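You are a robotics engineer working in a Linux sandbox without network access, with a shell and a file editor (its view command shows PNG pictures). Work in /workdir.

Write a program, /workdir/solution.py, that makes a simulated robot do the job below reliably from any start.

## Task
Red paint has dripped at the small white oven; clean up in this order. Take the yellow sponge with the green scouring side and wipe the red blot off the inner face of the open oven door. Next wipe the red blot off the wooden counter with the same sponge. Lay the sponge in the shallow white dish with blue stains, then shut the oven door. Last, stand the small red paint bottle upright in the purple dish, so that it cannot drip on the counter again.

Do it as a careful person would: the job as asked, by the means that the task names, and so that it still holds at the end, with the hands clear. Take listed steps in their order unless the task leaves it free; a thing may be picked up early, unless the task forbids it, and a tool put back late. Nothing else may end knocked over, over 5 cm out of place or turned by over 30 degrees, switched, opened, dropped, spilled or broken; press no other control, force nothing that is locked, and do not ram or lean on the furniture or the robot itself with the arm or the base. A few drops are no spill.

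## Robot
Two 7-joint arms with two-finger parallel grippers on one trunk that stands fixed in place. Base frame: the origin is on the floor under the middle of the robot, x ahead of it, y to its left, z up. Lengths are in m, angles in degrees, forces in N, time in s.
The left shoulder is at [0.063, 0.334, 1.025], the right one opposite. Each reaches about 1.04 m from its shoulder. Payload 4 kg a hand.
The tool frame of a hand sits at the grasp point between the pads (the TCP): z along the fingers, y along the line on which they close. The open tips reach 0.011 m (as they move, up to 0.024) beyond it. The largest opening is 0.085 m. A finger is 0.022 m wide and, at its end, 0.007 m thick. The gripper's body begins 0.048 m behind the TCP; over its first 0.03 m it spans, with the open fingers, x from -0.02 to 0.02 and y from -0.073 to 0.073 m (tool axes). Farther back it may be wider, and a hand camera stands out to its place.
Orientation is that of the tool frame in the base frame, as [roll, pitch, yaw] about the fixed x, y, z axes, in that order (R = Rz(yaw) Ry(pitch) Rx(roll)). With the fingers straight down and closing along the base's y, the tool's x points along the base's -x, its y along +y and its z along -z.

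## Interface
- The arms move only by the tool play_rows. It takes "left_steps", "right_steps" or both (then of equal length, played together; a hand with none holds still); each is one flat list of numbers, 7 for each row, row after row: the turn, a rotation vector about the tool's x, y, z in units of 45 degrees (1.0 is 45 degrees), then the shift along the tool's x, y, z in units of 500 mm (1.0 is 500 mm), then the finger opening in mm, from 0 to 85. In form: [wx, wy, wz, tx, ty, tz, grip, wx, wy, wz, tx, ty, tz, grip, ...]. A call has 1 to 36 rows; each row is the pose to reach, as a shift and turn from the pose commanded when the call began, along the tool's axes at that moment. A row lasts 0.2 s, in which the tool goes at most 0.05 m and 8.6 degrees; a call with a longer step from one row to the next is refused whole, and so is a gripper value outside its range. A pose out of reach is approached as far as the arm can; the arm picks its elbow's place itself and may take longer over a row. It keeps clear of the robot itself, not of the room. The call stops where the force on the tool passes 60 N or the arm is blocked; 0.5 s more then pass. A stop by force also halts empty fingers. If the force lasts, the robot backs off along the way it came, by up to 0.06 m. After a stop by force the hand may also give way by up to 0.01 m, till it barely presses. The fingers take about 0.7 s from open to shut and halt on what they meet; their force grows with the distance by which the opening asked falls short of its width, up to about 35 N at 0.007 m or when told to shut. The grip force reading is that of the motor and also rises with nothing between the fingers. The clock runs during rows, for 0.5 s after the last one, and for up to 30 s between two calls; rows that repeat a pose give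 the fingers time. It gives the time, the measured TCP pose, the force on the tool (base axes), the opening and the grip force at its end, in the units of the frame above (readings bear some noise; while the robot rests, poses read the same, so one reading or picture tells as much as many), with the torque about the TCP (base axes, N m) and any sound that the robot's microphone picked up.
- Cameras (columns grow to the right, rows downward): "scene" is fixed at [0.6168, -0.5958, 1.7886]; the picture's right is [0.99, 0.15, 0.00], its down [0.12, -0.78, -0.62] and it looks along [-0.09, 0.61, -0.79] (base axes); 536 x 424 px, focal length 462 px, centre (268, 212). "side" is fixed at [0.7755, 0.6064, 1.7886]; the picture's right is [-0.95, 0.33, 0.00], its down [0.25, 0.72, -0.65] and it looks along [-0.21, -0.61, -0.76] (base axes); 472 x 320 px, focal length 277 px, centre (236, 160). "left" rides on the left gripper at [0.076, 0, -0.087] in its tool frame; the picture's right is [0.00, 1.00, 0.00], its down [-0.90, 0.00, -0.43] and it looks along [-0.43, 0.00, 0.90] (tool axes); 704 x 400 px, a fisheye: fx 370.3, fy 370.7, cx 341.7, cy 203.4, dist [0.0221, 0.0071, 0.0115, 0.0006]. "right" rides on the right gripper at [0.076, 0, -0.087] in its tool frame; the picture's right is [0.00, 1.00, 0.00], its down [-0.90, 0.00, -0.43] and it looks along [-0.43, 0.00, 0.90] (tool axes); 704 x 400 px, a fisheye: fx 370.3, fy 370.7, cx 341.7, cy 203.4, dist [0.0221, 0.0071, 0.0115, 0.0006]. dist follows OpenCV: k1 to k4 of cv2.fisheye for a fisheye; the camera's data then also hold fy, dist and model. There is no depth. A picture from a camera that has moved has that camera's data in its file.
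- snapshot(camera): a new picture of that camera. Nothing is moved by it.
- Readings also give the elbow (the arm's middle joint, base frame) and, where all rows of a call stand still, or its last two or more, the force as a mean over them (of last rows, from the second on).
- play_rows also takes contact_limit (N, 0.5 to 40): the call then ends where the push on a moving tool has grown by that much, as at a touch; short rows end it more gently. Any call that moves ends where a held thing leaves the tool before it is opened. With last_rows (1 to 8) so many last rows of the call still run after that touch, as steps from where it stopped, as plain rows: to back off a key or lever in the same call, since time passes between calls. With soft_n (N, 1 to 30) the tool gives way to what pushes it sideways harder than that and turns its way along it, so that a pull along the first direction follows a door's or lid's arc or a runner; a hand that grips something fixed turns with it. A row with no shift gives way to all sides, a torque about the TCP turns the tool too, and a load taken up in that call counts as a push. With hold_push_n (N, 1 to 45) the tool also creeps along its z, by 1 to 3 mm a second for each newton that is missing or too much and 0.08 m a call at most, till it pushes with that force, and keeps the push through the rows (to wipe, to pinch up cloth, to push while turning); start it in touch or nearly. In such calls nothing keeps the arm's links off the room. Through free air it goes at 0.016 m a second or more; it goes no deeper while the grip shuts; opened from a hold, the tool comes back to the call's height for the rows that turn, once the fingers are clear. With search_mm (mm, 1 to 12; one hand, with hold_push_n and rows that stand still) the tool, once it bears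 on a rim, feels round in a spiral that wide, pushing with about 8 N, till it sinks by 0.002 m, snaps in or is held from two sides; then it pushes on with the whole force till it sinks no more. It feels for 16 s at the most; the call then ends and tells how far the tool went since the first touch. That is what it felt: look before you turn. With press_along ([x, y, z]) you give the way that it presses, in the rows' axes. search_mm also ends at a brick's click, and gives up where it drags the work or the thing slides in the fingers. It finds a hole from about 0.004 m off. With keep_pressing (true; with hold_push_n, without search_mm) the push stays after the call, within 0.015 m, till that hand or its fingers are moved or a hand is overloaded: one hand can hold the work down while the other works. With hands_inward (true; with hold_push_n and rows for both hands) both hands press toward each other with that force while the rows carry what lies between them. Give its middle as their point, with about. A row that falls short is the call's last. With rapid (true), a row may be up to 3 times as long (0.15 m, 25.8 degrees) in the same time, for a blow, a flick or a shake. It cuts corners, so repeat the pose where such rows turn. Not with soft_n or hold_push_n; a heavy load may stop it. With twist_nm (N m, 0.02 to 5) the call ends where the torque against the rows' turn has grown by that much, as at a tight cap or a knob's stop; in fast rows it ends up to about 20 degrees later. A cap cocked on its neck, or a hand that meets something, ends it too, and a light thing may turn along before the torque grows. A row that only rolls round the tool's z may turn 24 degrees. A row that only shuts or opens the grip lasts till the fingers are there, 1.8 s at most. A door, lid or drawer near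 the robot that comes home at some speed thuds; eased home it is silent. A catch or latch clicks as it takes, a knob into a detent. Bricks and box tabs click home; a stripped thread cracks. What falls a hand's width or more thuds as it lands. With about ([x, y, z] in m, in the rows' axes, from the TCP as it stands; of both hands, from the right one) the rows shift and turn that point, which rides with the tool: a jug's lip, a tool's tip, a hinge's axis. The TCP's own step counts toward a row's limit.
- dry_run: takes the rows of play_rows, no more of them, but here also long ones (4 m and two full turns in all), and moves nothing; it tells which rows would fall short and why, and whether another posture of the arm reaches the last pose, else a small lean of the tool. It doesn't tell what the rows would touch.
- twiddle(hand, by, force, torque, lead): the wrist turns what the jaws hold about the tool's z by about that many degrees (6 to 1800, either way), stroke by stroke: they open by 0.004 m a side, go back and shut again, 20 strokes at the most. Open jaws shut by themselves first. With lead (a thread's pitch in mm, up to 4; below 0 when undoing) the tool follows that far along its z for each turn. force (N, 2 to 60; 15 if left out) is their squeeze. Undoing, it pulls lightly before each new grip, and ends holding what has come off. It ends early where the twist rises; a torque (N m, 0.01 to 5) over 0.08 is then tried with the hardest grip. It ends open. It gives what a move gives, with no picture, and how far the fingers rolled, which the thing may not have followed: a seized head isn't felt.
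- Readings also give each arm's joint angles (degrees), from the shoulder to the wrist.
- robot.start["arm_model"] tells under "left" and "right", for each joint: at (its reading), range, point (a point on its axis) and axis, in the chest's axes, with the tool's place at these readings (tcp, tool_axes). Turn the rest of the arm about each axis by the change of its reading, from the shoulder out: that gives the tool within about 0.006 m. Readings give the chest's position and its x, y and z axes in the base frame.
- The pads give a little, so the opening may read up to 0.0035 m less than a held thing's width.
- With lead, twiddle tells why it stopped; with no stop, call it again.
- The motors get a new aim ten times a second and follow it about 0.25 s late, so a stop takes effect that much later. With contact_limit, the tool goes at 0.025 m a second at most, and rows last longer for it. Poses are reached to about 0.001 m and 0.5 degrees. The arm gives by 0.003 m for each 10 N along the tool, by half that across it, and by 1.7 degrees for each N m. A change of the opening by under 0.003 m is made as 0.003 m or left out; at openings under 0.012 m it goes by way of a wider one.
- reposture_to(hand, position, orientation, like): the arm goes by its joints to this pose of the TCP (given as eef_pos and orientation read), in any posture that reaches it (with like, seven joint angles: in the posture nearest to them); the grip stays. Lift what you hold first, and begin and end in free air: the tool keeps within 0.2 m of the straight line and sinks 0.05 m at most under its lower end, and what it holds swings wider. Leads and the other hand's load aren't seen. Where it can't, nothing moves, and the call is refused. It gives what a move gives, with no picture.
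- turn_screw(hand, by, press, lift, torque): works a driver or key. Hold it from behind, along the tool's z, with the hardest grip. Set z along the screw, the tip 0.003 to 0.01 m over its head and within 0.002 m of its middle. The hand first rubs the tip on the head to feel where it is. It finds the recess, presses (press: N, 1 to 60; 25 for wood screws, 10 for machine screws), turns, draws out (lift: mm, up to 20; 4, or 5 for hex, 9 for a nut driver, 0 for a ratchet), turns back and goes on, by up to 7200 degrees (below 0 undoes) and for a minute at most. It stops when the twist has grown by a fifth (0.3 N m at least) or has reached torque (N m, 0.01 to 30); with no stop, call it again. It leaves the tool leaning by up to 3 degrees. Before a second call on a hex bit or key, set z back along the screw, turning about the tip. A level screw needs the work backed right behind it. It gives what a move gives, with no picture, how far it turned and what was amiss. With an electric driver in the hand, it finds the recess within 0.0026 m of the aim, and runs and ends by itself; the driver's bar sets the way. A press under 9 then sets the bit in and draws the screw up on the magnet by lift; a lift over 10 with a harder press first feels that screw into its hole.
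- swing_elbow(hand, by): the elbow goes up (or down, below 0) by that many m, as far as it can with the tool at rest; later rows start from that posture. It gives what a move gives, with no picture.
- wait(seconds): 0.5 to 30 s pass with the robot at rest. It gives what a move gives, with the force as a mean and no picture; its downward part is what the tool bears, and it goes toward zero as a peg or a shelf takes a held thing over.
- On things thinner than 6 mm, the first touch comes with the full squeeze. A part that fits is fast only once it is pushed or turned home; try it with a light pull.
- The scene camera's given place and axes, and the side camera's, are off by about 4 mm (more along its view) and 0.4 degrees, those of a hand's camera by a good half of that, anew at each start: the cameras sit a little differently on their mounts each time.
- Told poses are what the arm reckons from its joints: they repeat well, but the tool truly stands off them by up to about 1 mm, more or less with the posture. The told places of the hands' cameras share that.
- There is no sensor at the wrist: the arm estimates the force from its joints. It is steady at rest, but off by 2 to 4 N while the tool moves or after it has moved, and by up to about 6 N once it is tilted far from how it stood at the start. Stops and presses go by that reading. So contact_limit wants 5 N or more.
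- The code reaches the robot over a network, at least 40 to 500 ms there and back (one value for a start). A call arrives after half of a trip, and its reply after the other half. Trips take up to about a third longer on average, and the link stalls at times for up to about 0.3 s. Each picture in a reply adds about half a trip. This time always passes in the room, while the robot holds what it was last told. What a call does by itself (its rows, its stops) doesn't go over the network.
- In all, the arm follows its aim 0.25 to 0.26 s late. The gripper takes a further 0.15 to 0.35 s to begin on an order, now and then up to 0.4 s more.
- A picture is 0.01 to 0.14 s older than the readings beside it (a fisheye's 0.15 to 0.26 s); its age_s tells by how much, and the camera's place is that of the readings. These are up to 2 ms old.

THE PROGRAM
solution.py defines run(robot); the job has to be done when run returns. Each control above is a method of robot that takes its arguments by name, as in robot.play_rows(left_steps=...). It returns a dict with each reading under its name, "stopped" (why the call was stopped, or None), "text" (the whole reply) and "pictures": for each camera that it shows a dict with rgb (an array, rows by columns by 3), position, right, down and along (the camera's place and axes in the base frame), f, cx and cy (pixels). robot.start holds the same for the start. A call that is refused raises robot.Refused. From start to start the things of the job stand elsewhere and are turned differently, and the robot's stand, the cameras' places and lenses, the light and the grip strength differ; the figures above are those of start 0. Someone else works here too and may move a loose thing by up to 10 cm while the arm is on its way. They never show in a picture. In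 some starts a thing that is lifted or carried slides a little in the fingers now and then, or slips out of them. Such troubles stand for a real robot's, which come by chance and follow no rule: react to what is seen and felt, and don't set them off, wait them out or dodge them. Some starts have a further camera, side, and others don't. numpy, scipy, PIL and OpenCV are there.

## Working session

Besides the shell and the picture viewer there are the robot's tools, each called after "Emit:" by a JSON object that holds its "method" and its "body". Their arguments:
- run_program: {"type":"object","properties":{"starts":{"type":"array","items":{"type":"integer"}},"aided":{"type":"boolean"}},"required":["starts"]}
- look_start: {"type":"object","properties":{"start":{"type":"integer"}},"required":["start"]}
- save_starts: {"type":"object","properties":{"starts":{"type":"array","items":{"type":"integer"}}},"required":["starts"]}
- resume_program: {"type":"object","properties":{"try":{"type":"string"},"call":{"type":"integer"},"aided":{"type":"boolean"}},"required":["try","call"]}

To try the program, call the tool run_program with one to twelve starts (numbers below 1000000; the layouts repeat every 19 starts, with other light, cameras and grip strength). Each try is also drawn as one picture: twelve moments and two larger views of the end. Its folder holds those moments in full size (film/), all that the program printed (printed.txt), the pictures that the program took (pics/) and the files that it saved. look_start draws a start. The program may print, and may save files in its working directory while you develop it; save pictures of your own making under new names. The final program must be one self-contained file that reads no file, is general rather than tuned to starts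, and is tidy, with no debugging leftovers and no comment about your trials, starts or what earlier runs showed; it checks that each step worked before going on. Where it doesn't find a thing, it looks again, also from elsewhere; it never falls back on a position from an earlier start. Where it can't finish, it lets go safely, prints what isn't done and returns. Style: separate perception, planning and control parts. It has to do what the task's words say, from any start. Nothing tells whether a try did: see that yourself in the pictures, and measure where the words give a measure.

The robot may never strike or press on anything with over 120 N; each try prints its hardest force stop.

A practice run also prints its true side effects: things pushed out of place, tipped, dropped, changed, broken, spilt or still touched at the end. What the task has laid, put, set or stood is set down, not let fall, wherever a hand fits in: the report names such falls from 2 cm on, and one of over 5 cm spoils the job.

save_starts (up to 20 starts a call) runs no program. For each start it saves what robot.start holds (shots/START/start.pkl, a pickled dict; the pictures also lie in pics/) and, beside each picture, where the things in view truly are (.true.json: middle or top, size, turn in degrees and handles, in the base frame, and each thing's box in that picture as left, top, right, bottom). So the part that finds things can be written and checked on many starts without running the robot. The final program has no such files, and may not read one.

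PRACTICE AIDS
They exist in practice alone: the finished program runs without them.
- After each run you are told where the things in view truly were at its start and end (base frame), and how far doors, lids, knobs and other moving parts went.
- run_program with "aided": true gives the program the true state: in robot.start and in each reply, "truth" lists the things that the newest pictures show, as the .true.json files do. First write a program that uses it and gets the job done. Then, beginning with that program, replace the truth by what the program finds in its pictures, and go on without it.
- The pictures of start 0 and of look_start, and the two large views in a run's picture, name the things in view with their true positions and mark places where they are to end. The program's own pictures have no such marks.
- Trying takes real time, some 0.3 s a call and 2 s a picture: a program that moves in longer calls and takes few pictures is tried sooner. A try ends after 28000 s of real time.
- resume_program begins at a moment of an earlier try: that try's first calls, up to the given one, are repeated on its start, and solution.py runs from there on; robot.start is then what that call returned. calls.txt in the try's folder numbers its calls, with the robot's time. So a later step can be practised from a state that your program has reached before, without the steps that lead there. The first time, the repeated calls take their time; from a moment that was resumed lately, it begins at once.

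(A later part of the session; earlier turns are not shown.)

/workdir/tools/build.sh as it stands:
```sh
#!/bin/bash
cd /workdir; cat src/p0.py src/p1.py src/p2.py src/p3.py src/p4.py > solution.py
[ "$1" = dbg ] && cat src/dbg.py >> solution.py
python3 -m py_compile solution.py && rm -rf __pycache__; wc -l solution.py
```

```bash
cd /workdir; cat src/p4.py; cat src/x3.py src/x4.py src/x6.py
```

```text
# ======================================================================================
# The job: each step looks, plans, acts and checks, and starts over after a mishap
# ======================================================================================

WIPING_PUSH = 3.5


def retried(step):
    """After a mishap, draw the hands back and run the step again, up to a limit."""
    @functools.wraps(step)
    def run_step(job, *args):
        for _ in range(8):
            try:
                return step(job, *args)
            except Mishap as mishap:
                reason = str(mishap)
                print(f"Starting over: {reason}.")
                job.draw_back()
        raise Unfinished(reason)
    return run_step


class Job:
    def __init__(self, robot):
        self.robot = robot
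        self.left, self.right = Arm(robot, "left"), Arm(robot, "right")
        self.fixed_cameras = [Camera(robot, name) for name in ("scene", "side") if name in robot.start["pictures"]]
        self.room = Room()
        self.blots = {}

    # ---- Getting about and looking ----

    def travel(self, arm, goal):
        arm.move(*plan_route(self.room, arm.pose, goal, arm.body), step=0.025 if arm.load else 0.035)

    def draw_back(self):
        for arm in (self.left, self.right):
            if arm.pose.p[2] < COUNTER_Z + 0.11:
                with contextlib.suppress(Mishap):
                    arm.move(arm.pose.shifted(Z * HOVER) if arm.load else arm.pose * Pose(-Z * 0.07), step=0.02)

    def look(self, arm):
        """A view from a hand. It also tells how the hand's load sits now."""
        view = arm.look()
        if not arm.load:
            return view
        held = refit_held(view, arm.pose, arm.held)
        arm.load = replace(held, pose=arm.pose.inverse() * held.pose)
        return view.without(held.outline())

    def glance(self):
        """Let the idle left hand see whether a thing near the work has been moved."""
        room, view = self.room, self.left.look().without(self.right.pose(self.right.body))
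        room.bottle = self.see_bottle(view) or room.bottle
        room.white, room.purple = (dish if still_there(view, dish) else find_dish(view, dish.height) or dish
                                   for dish in room.dishes)

    def views(self, arm, point, height):
        """Views of a place: from above it, then from the other cameras, then from higher up and from its sides."""
        def from_above(rise, sideways):
            back = 0.125 if arm.load else 0.06
            self.travel(arm, plan_vantage(self.room, arm.side, arm.body, point + Y * sideways, height + rise, back))
            return self.look(arm)

        yield from_above(0, 0)
        yield (self.left if arm is self.right else self.right).look()
        for camera in self.fixed_cameras:
            yield camera.look()
        for sideways in (0, 0.12, -0.12):
            yield from_above(0.03 if arm.load else 0.1, sideways)

    def search(self, what, find, arm, point, height):
        for view in self.views(arm, np.asarray(point, float), height):
            found = find(view)
            if found:
                return found
        raise Unfinished(f"{what} is nowhere to be seen")

    def locate(self, what, find, arm, point, height):
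        """Search for a thing; if it is not where it was, go there and look again."""
        for _ in range(3):
            thing = self.search(what, find, arm, point, height)
            if flat_distance(thing.middle, point) < 0.04:
                break
            point = thing.middle
        return thing

    def see_sponge(self, view):
        return find_sponge(view, self.room.door, self.room.dishes)

    def see_bottle(self, view):
        return find_bottle(view, self.room.door, self.room.dishes)

    def see_door_blot(self, view):
        door = self.room.door
        return find_blot(view, door.face, lambda points: door.covers(points, 0.012))

    def see_counter_blot(self, view):
        room = self.room

        def on_counter(points):
            x, y, _ = np.moveaxis(room.door.hinge.local(points), -1, 0)
            return (x > -Door.LENGTH - 0.02) & (x < 0.03) & (y > Door.WIDTH / 2)

        return find_blot(view.without(room.bottle.outline(), room.purple.outline()), level(COUNTER_Z), on_counter)

    @retried
    def survey(self):
        room = self.room
        for arm in (self.left, self.right):
            arm.unfold(LOOKOUTS[arm.side])
        seen = {arm: arm.look() for arm in (self.left, self.right)}

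        def sight(what, find, arm):
            return find(seen[arm]) or self.search(what, find, arm, LOOKOUTS[arm.side].p + X * 0.1, 0.25)

        room.door = sight("the open oven door", find_door, self.right)
        room.clutter = find_clutter(seen[self.left], room.door)
        room.white = sight("the white dish", lambda view: find_dish(view, Dish.WHITE_HEIGHT), self.right)
        room.purple = sight("the purple dish", lambda view: find_dish(view, Dish.PURPLE_HEIGHT), self.left)
        room.bottle = sight("the paint bottle", self.see_bottle, self.left)
        room.sponge = sight("the sponge", self.see_sponge, self.right)
        for name, find in (("door", self.see_door_blot), ("counter", self.see_counter_blot)):
            what = f"the blot on the {name}"
            self.blots[name] = self.locate(what, find, self.right, sight(what, find, self.right).middle, 0.22)
        self.travel(self.left, LOOKOUTS["left"])

    # ---- The sponge ----

    def fetch_sponge(self):
        """Get the sponge into the right hand, unless it is there."""
        arm, room = self.right, self.room
        for _ in range(12):
            if arm.load:
                return
            arm.opening = WIDE
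            room.sponge = self.locate("the sponge", self.see_sponge, arm,
                                      room.sponge.middle if room.sponge else arm.pose.p, 0.16)
            grasp = plan_sponge_grasp(room, room.sponge)
            if grasp:
                self.grip_sponge(grasp)
            else:
                self.drag_sponge()
        raise Unfinished("the sponge cannot be gripped")

    def drag_sponge(self):
        arm, room = self.right, self.room
        drag = plan_drag(room, room.sponge, self.blots.values()) or plan_drag(room, room.sponge, ())
        if not drag:
            raise Unfinished("the sponge is out of the fingers' reach")
        hand, shift = drag
        arm.opening = SHUT
        self.travel(arm, hand.shifted(Z * HOVER))
        arm.move(hand, step=0.01)
        arm.move(hand.shifted(shift), step=0.005)
        arm.move(arm.pose.shifted(Z * HOVER), step=0.02)
        room.sponge = replace(room.sponge, pose=room.sponge.pose.shifted(shift))

    def grip_sponge(self, grasp):
        arm, room = self.right, self.room
        arm.opening = grasp.thing.size[1] + SPONGE_OPEN - Sponge.FLAT[1]
        self.travel(arm, grasp.hand.shifted(Z * HOVER))
        sponge = self.see_sponge(arm.look())
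        fresh = sponge and plan_sponge_grasp(room, sponge, arm.pose)
        room.sponge = sponge or room.sponge
        if not fresh or not fresh.hand.is_near(grasp.hand, 0.015, 20):
            return
        arm.move(fresh.hand.shifted(Z * 0.035))
        if arm.feel(fresh.hand, 8):
            raise Mishap("the fingers met something beside the sponge")
        if not arm.take(fresh.thing, fresh.thing.size[1] * SPONGE_HOLD / Sponge.FLAT[1]):
            arm.release(SPONGE_OPEN)
            raise Mishap("the fingers missed the sponge")
        room.sponge = None
        free = arm.pose.shifted(fresh.slide + Z * 0.003)
        arm.move(free, free.shifted(Z * 0.03), step=0.01)
        self.look(arm)

    @retried
    def inspect(self, blot, places):
        """The red marks on a grid of places round a blot. It takes two views or more, as the hand hides a part."""
        self.fetch_sponge()
        arm, sightings = self.right, []
        middle = np.linalg.norm(places - blot.middle, axis=-1) < blot.radius + 0.015
        for pose in plan_inspections(self.room, blot.pose, arm.load):
            self.travel(arm, pose)
            view = self.look(arm)
            if not self.room.door.covers(blot.middle):
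                self.glance()
            others = [thing.outline() for thing in (self.room.bottle, *self.room.dishes)]
            sightings.append(red_marks(view.without(*others), places))
            marks, seen = np.any(sightings, axis=0)
            if len(sightings) > 1 and seen[middle].mean() > 0.9:
                return marks
        raise Mishap("the place of the blot is hidden")

    @retried
    def scrub(self, spot, lead):
        """One round of strokes over a spot; tells whether there was room for it."""
        self.fetch_sponge()
        arm, normal = self.right, spot.R[:, 2]
        strokes = plan_strokes(self.room, spot, arm.load, lead)
        if not strokes:
            return False
        self.travel(arm, strokes[0].shifted(normal * 0.025))
        if not arm.feel(strokes[0].shifted(-normal * 0.02), 6):
            raise Mishap("the sponge did not meet the surface")
        depth = normal * ((arm.pose.p - strokes[0].p) @ normal - 0.001)
        arm.rub([pose.shifted(depth) for pose in strokes], WIPING_PUSH, -normal)
        arm.move(strokes[0].shifted(normal * 0.04), step=0.02)
        return True

    def wipe(self, name):
        """Rub a blot, and then what is left of it with other parts of the sponge, until no paint shows there."""
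        blot, door = self.blots[name], self.room.door
        places = grid(blot.pose, (-0.075, 0.075), (-0.10, 0.10), 0.0005)
        on_surface = door.covers(places, 0.012) if name == "door" else ~door.covers(places, -0.04)
        apart = np.linalg.norm(places - blot.middle, axis=-1) > blot.radius + 0.012
        marks = self.inspect(blot, places)
        old_marks = grow(marks & apart, 8)
        spot, paint = blot.pose, marks & ~apart
        for lead in (0, 0.03, -0.025) * 3:
            if self.scrub(spot, lead):
                paint = self.inspect(blot, places) & on_surface & ~old_marks
                remains = patches(paint, least=3, join=30)
                if not remains:
                    break
                spot = Pose(places[remains[0]].mean(0), spot.R)
        else:
            if paint.sum() >= 0.1 * (marks & ~apart).sum():
                raise Unfinished(f"paint is left on the {name}")
            print(f"A speck of paint stays on the {name}.")
        del self.blots[name]

    def touch_down(self, arm, hand):
        """Lower the hand's load to a pose; tells whether it touched. If not, it sits higher in the fingers."""
        self.travel(arm, hand.shifted(Z * 0.022))
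        touched = arm.feel(hand.shifted(-Z * 0.02), 5)
        if not touched:
            arm.load = replace(arm.load, pose=arm.pose.inverse() * arm.held.pose.shifted(Z * 0.025))
        return touched

    def put_aside(self, arm):
        """Set the hand's load on a bare place of the counter."""
        opening = arm.gap + 0.03
        for _ in range(3):
            hand = plan_aside(self.room, arm.side, arm.pose, arm.load, opening)
            if not hand:
                raise Unfinished("there is no place to set down what the hand holds")
            if self.touch_down(arm, hand):
                break
        self.let_go(arm, opening)

    def let_go(self, arm, opening):
        """Open the fingers, note where the thing now is, and draw the hand back along the fingers."""
        setattr(self.room, "sponge" if isinstance(arm.load, Sponge) else "bottle", arm.held)
        arm.release(opening)
        arm.move(arm.pose * Pose(-Z * 0.08), step=0.015)

    def locate_dish(self, arm, name):
        """Make sure that a dish is where it was, or find it anew; tells whether it has stayed."""
        dish = getattr(self.room, name)
        if still_there(self.look(arm), dish):
            return True
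        found = self.search(f"the {name} dish", lambda view: find_dish(view, dish.height), arm, dish.centre, 0.17)
        setattr(self.room, name, found)
        return flat_distance(found.centre, dish.centre) < 0.012

    def set_down(self, arm, name, opening):
        """Lower the hand's load into the middle of a dish until it touches, and let go there."""
        def setting():
            floor = getattr(self.room, name).centre + Z * Dish.FLOOR
            pose = plan_setting(self.room, arm.side, arm.pose, arm.load, floor, opening)
            if not pose:
                self.put_aside(arm)
                raise Mishap(f"the {name} dish is out of reach with this grip")
            return pose

        self.travel(arm, setting().shifted(Z * (getattr(self.room, name).height + 0.018)))
        if not self.locate_dish(arm, name):
            raise Mishap(f"the {name} dish has been moved")
        hand = setting()
        if not self.touch_down(arm, hand) or arm.pose.p[2] > hand.p[2] + 0.02:
            raise Mishap(f"no touch on the floor of the {name} dish")
        self.let_go(arm, opening)

    @retried
    def lay_sponge(self):
        self.fetch_sponge()
        arm, room = self.right, self.room
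        self.set_down(arm, "white", SPONGE_OPEN - 0.006)
        room.sponge = self.locate("the sponge", self.see_sponge, arm, room.white.centre, 0.16)
        self.locate_dish(arm, "white")
        if flat_distance(room.sponge.middle, room.white.centre) > 0.02:
            raise Mishap("the sponge does not lie in the middle of the white dish")

    # ---- The door ----

    @retried
    def shut_door(self):
        """Lift the door by its corner with the fingertips, follow its arc, and press it home."""
        arm, door = self.right, self.room.door
        inward = door.hinge.R[:, 0]
        arm.opening = SHUT
        arc = [door_push(door, angle) for angle in np.linspace(Door.OPEN + 6, 10, 27)]
        self.travel(arm, arc[0].shifted(Z * 0.1 - inward * 0.05))
        arm.move(arc[0].shifted(-inward * 0.05), step=0.025)
        arm.move(*arc, step=0.013)
        clicked = arm.clicked
        for force in (10, 25, 40):
            arm.feel(door_push(door, -4), force)
            clicked = clicked or arm.clicked
            if clicked:
                break
        home = clicked or (door_push(door, 0).p - arm.pose.p) @ inward < 0.006
        arm.move(arm.pose.shifted(-inward * 0.12), step=0.02)
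        arm.opening = WIDE
        arm.move(LOOKOUTS["right"])
        open_door = find_door(arm.look())
        if not home or (open_door and flat_distance(open_door.hinge.p, door.hinge.p) < 0.03):
            raise Mishap("the oven door is not shut")
        self.room.door = replace(door, angle=0.0)

    # ---- The bottle ----

    def fetch_bottle(self):
        """Get the bottle into the left hand, unless it is there."""
        arm, room = self.left, self.room
        for _ in range(8):
            if arm.load:
                return
            arm.opening = BOTTLE_OPEN
            room.bottle = self.locate("the paint bottle", self.see_bottle, arm,
                                      room.bottle.middle if room.bottle else arm.pose.p, 0.19)
            grasp = plan_bottle_grasp(room, room.bottle)
            if not grasp:
                break
            self.grip_bottle(grasp)
        raise Unfinished("the paint bottle cannot be gripped")

    def grip_bottle(self, grasp):
        arm, room, planned = self.left, self.room, grasp.thing
        self.travel(arm, grasp.hand * Pose(-Z * 0.075))
        view = arm.look()
        bottle = self.see_bottle(view) or (planned if bottle_shows(view, planned) else None)
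        room.bottle = bottle or room.bottle
        if not bottle or not bottle.pose.is_near(planned.pose, 0.01, 15):
            return
        hand = bottle.pose * planned.pose.inverse() * grasp.hand
        arm.move(hand * Pose(-Z * 0.04), step=0.02)
        if arm.feel(hand, 10):
            raise Mishap("the fingers met something beside the paint bottle")
        if not arm.take(bottle, BOTTLE_HOLD):
            arm.release(BOTTLE_OPEN)
            raise Mishap("the fingers missed the paint bottle")
        room.bottle = None
        arm.move(arm.pose.shifted(Z * 0.02), step=0.01)
        self.look(arm)

    @retried
    def stand_bottle(self):
        self.fetch_bottle()
        arm, room = self.left, self.room
        self.set_down(arm, "purple", BOTTLE_OPEN)
        room.bottle = self.locate("the paint bottle", self.see_bottle, arm, room.purple.centre, 0.19)
        self.locate_dish(arm, "purple")
        if not room.bottle.upright or flat_distance(room.bottle.middle, room.purple.centre) > 0.025:
            raise Mishap("the paint bottle does not stand in the purple dish")

    # ---- The end ----

    def clear_hands(self):
        """Set down whatever is still held, and take both hands up and away."""
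        for arm in (self.left, self.right):
            with contextlib.suppress(Mishap, Unfinished, self.robot.Refused):
                if arm.load:
                    self.put_aside(arm)
                self.travel(arm, LOOKOUTS[arm.side])


def run(robot):
    job = Job(robot)
    steps = [("look over the counter", job.survey),
             ("wipe the oven door", lambda: job.wipe("door")),
             ("wipe the counter", lambda: job.wipe("counter")),
             ("lay the sponge in the white dish", job.lay_sponge),
             ("shut the oven door", job.shut_door),
             ("stand the paint bottle in the purple dish", job.stand_bottle)]
    for index, (name, step) in enumerate(steps):
        try:
            step()
        except (Unfinished, robot.Refused) as reason:
            print(f"Stopped: {reason}. Not done: {'; '.join(name for name, _ in steps[index:])}.")
            break
        print(f"Done: {name}.")
    job.clear_hands()

def run(robot):
    robot = _Spy(robot)
    job = Job(robot); arm = job.left; room = job.room
    job.survey()
    job.shut_door()
    seed = int(abs(room.bottle.pose.p[0] * 1e5)) % 360
    def tr():
        t = [t for t in robot.snapshot(camera="scene")["truth"] if "paint bottle" in t["name"] and t["centre"][1] < 0.6]
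        return [{k: v for k, v in u.items() if k in ("centre", "tilt", "top_z")} for u in t]
    home = room.bottle.pose.p.copy()
    for k in range(3):
        d = seed + 120 * k
        try:
            job.fetch_bottle()
            places = grid(level(0.9), (0.60, 0.70), (0.0, 0.3), 0.02).reshape(-1, 3)
            way = rot(Z, d) @ X
            place = max(places, key=lambda p: min(room.clearance([Pose(p + way * s) for s in (-0.045, 0, 0.045)], [Z * 0.02]), 0.05) - 0.05 * flat_distance(p, home)) - way * 0.045
            hand = plan_setting(room, "left", arm.pose, arm.load, place, BOTTLE_OPEN)
            job.travel(arm, hand.shifted(Z * 0.02))
            T = Pose(place, rot(np.cross(Z, way), 28)) * Pose(-place)
            tipped = (T * hand).shifted(Z * 0.010)
            _log("EXP tip", d % 360, "clear", room.clearance([tipped], hand_points(BOTTLE_OPEN)))
            arm.move(tipped, step=0.01)
            arm.load = None
            arm.set_fingers(WIDE)
            arm.move(arm.pose * Pose(-Z * 0.1), step=0.02)
            _log("EXP lying", tr())
            job.stand_bottle()
            _log("EXP ok", tr())
            print("ok", d % 360)
        except (Unfinished, Mishap, robot.Refused) as e:
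            _log("EXP failed", e, tr())
            print("failed", d % 360, e)
            break
    job.clear_hands()

class _Dropper:
    """practice only: opens the fingers in chosen loaded calls"""
    def __init__(self, robot):
        self._r = robot
        self.rng = np.random.default_rng(int(np.asarray(robot.start["pictures"]["scene"]["rgb"], np.int64).sum()) % 100000 + 1)
        self.n = {"left": 0, "right": 0}
        self.at = {"right": [int(self.rng.integers(1, 10)), int(self.rng.integers(13, 27))], "left": [int(self.rng.integers(1, 5))]}
        _log("EXP plan", self.at)
    def __getattr__(self, name):
        v = getattr(self._r, name)
        if name != "play_rows": return v
        def call(**k):
            side = "left" if "left_steps" in k else "right"
            arm = getattr(LOG["job"], side)
            if arm.load:
                self.n[side] += 1
                if self.n[side] in self.at[side]:
                    rows = np.array(k[side + "_steps"]).reshape(-1, 7)
                    i = int(self.rng.integers(0, max(1, len(rows) - 3)))
                    rows[i:, 6] += 26
                    k[side + "_steps"] = rows.ravel().tolist()
                    _log("EXP drop", side, i, len(rows))
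            return v(**k)
        return call
def run(robot):
    _run(_Dropper(_Spy(robot)))

def run(robot):
    robot = _Spy(robot)
    robot.start.setdefault("pictures", {})
    job = Job(robot); arm = job.left
    job.room = Room(Door(Pose([0.787, -0.311, 0.922]), 0.0), None, Dish(np.array([0.77, -0.05, 0.9]), 0.02), Dish(np.array([0.697, 0.279, 0.9]), 0.036), None, Bottle(Pose([0.69, 0.28, 0.9])))
    cells = np.zeros((150, 350), bool); cells |= np.hypot(*(np.mgrid[:150, :350] * 0.004 + np.array([0.4 - 0.61, -0.7 - 0.41])[:, None, None])) < 0.047
    job.room.clutter = Clutter(cells)
    job.stand_bottle()
    job.clear_hands()
```

```bash
cd /workdir; sed -n 100,165p src/p1.py; cat src/dbg.py; ls runs | tail -20
```

```text
            offset = offset * np.tan(np.interp(radial, self._bend(table), table)) / radial
        rays = np.concatenate([offset, np.ones(offset.shape[:-1] + (1,))], -1) @ self.axes
        normal = plane.R[:, 2]
        return self.position + rays * ((plane.p - self.position) @ normal / np.minimum(rays @ normal, -1e-3))[..., None]

    def sample(self, image, points, outside=0.0):
        """Values of an image where a two-dimensional array of points shows."""
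        pixels = self.project(points).astype(np.float32)
        return cv2.remap(np.asarray(image, np.float32), pixels[..., 0], pixels[..., 1], cv2.INTER_LINEAR,
                         borderMode=cv2.BORDER_CONSTANT, borderValue=(outside,) * 3)

    def sees(self, points):
        return self.sample(~self.hidden, points) > 0.99

    def silhouette(self, points, window=None):
        """Mask of a convex body, over the picture or over a (left, top, right, bottom) window of it."""
        return fill_hull(self.project(points), window or (0, 0, self.shape[1], self.shape[0]))

    def window(self, points):
        pixels = self.project(points)
        size = self.shape[::-1]
        return (*np.clip(pixels.min(0) - 1, 0, size).astype(int), *np.clip(pixels.max(0) + 2, 0, size).astype(int))


def fill_hull(pixels, window):
    left, top, right, bottom = window
    mask = np.zeros((bottom - top, right - left), np.uint8)
    if mask.size:
        corners = np.round(np.clip(pixels - (left, top), -3000, 3000) * 16).astype(np.int32)
        cv2.fillConvexPoly(mask, cv2.convexHull(corners), 1, cv2.LINE_8, 4)
    return mask > 0


def crop(image, window):
    left, top, right, bottom = window
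    return image[top:bottom, left:right]


def disc(radius):
    return cv2.getStructuringElement(cv2.MORPH_ELLIPSE, (2 * radius + 1, 2 * radius + 1))


def grow(mask, radius):
    return cv2.dilate(mask.astype(np.uint8), disc(radius)) > 0


def level(z):
    return Pose(Z * z)


def grid(plane, x_range, y_range, spacing):
    xs, ys = np.meshgrid(np.arange(*x_range, spacing), np.arange(*y_range, spacing), indexing="ij")
    return plane(np.stack([xs, ys, np.zeros_like(xs)], -1))


def patches(mask, least, join=0):
    """Masks of the connected patches with at least `least` cells, the largest first."""
    count, labels = cv2.connectedComponents(grow(mask, join).astype(np.uint8))
    sizes = np.bincount(labels[mask], minlength=count)
    return [(labels == index) & mask for index in np.argsort(-sizes) if index and sizes[index] >= least]


def climb(score, start, steps, halvings=4):
    """Pattern search for the parameters with the highest score."""
    params, steps = np.array(start, float), np.array(steps, float)
    top = score(params)


# ---- development logging ----
import pickle, time
LOG = {"t": 0, "n": 0}
def _fmt(x):
    if isinstance(x, (Sponge, Bottle)):
        R = x.pose.R
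        return "%s(%s yaw %.0f up %s%s)" % (type(x).__name__, x.pose.p.round(3).tolist(), bearing(R[:, 0] if abs(R[2, 2]) > 0.5 else R[:, 2]), R[:, 2].round(2).tolist(), " h%.0f" % (x.size[2] * 1000) if isinstance(x, Sponge) else "")
    if isinstance(x, Dish): return "Dish(%s %.3f)" % (x.centre[:2].round(3).tolist(), x.height)
    if isinstance(x, Door): return "Door(%s %.1f)" % (x.hinge.p[:2].round(3).tolist(), bearing(x.hinge.R[:, 0]))
    if isinstance(x, Blot): return "Blot(%s %.3f)" % (x.pose.p.round(3).tolist(), x.radius)
    if isinstance(x, Pose): return "Pose(%s h%.0f l%.0f)" % (x.p.round(3).tolist(), bearing(x.R[:, 1]) + 90, math.degrees(math.acos(-x.R[2, 2])))
    if isinstance(x, Grasp): return "Grasp(%s slide %.3f clear %.3f)" % (_fmt(x.hand), np.linalg.norm(x.slide), x.clearance)
    if isinstance(x, np.ndarray): return str(x.round(3).tolist())
    if isinstance(x, tuple): return " ".join(map(_fmt, x))
    if isinstance(x, list): return _fmt(x[0]) + ".." + _fmt(x[min(5, len(x) - 1)])
    return str(x)
_file = open("log.txt", "w") if __name__ != "final" else None
def _log(*a):
    print("#%d t%.1f" % (LOG["n"], LOG["t"]), *a, file=_file, flush=True)
def _wrap(name, fmt=_fmt):
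    f = globals()[name]
    depth = [0]
    def g(*a, **k):
        t0 = time.process_time()
        LOG["depth"] = LOG.get("depth", 0) + 1
        try:
            r = f(*a, **k)
        finally:
            LOG["depth"] -= 1
        if LOG["depth"] == 0:
            _log(name, fmt(r) if fmt.__code__.co_argcount == 1 else fmt(r, a), "cpu %.1f" % (time.process_time() - t0))
        return r
    globals()[name] = g
for _n in "find_door find_sponge find_bottle find_dish find_blot plan_sponge_grasp plan_drag plan_strokes plan_setting plan_aside plan_bottle_grasp".split():
    _wrap(_n)
_wrap("red_marks", lambda r: "marks %d seen %.2f" % (r[0].sum(), r[1].mean()))
_wrap("refit_held", lambda r, a: "SAME" if r is a[2] else "SLID")
_wrap("still_there")
_LAST = {}
def _truth(r):
    job = LOG.get("job")
    for t in r.get("truth", []):
        n, c = t["name"], np.array(t["centre"])
        if not any(w in n for w in ("sponge", "dish", "bottle", "barrel")) or c[1] > 0.6: continue
        arm = job and (job.right if "sponge" in n else job.left if "paint bottle" in n else None)
        if arm and arm.load:
            _log("HELD", n[-6:], "true-believed(tool mm)", ((c - arm.held.middle) @ arm.pose.R * 1000).round().tolist(), {k: v for k, v in t.items() if k in ("centre", "tilt", "top_z")})
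        elif n in _LAST and np.linalg.norm(c - _LAST[n]) > 0.006 and "door" not in n:
            _log("MOVED", n, _LAST[n].tolist(), {k: v for k, v in t.items() if k in ("centre", "tilt", "top_z")})
        _LAST[n] = c
_init = Job.__init__
def _init2(self, robot):
    _init(self, robot); LOG["job"] = self; _truth(robot.start)
Job.__init__ = _init2
class _Spy:
    def __init__(self, robot): self._r = robot
    def __getattr__(self, name):
        v = getattr(self._r, name)
        if name in ("start", "Refused"): return v
        def call(**k):
            r = v(**k); LOG["n"] += 1; LOG["t"] = r.get("t", LOG["t"])
            if name == "snapshot":
                _truth(r)
                return r
            side = k.get("hand") or ("left" if "left_steps" in k else "right")
            notes = [l for l in r["text"].split("\n") if not l.startswith(("left_", "right_", "chest", "t:")) and "joints allow" not in l]
            _log("  ", side[0], name[:4], len(k.get(side + "_steps", [])) // 7, {a: b for a, b in k.items() if a in ("contact_limit", "hold_push_n")} or "", r[side + "_eef_pos"], "F", r[side + "_contact_force"], "gap", r[side + "_finger_gap"], r[side + "_gripper_force"], "q", [round(q) for q in r[side + "_joint angles"]], *[n[:170] for n in notes])
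            return r
        return call
_run = run
def run(robot):
    _run(_Spy(robot))
027_start90
027_start94
028_start114
028_start115
028_start116
028_start117
028_start118
028_start119
028_start120
028_start121
028_start122
028_start123
029_start122
029_start123
029_start124
029_start125
030_start123
030_start124
030_start126
030_start127
```

```bash
cd /workdir; tools/build.sh; awk 'length>120' solution.py | wc -l; python3 -m pyflakes solution.py 2>&1 | head; grep -n "truth\|open(\|pickle\|_log" solution.py
```

```text
1525 solution.py
0
python3.13: No module named pyflakes
```

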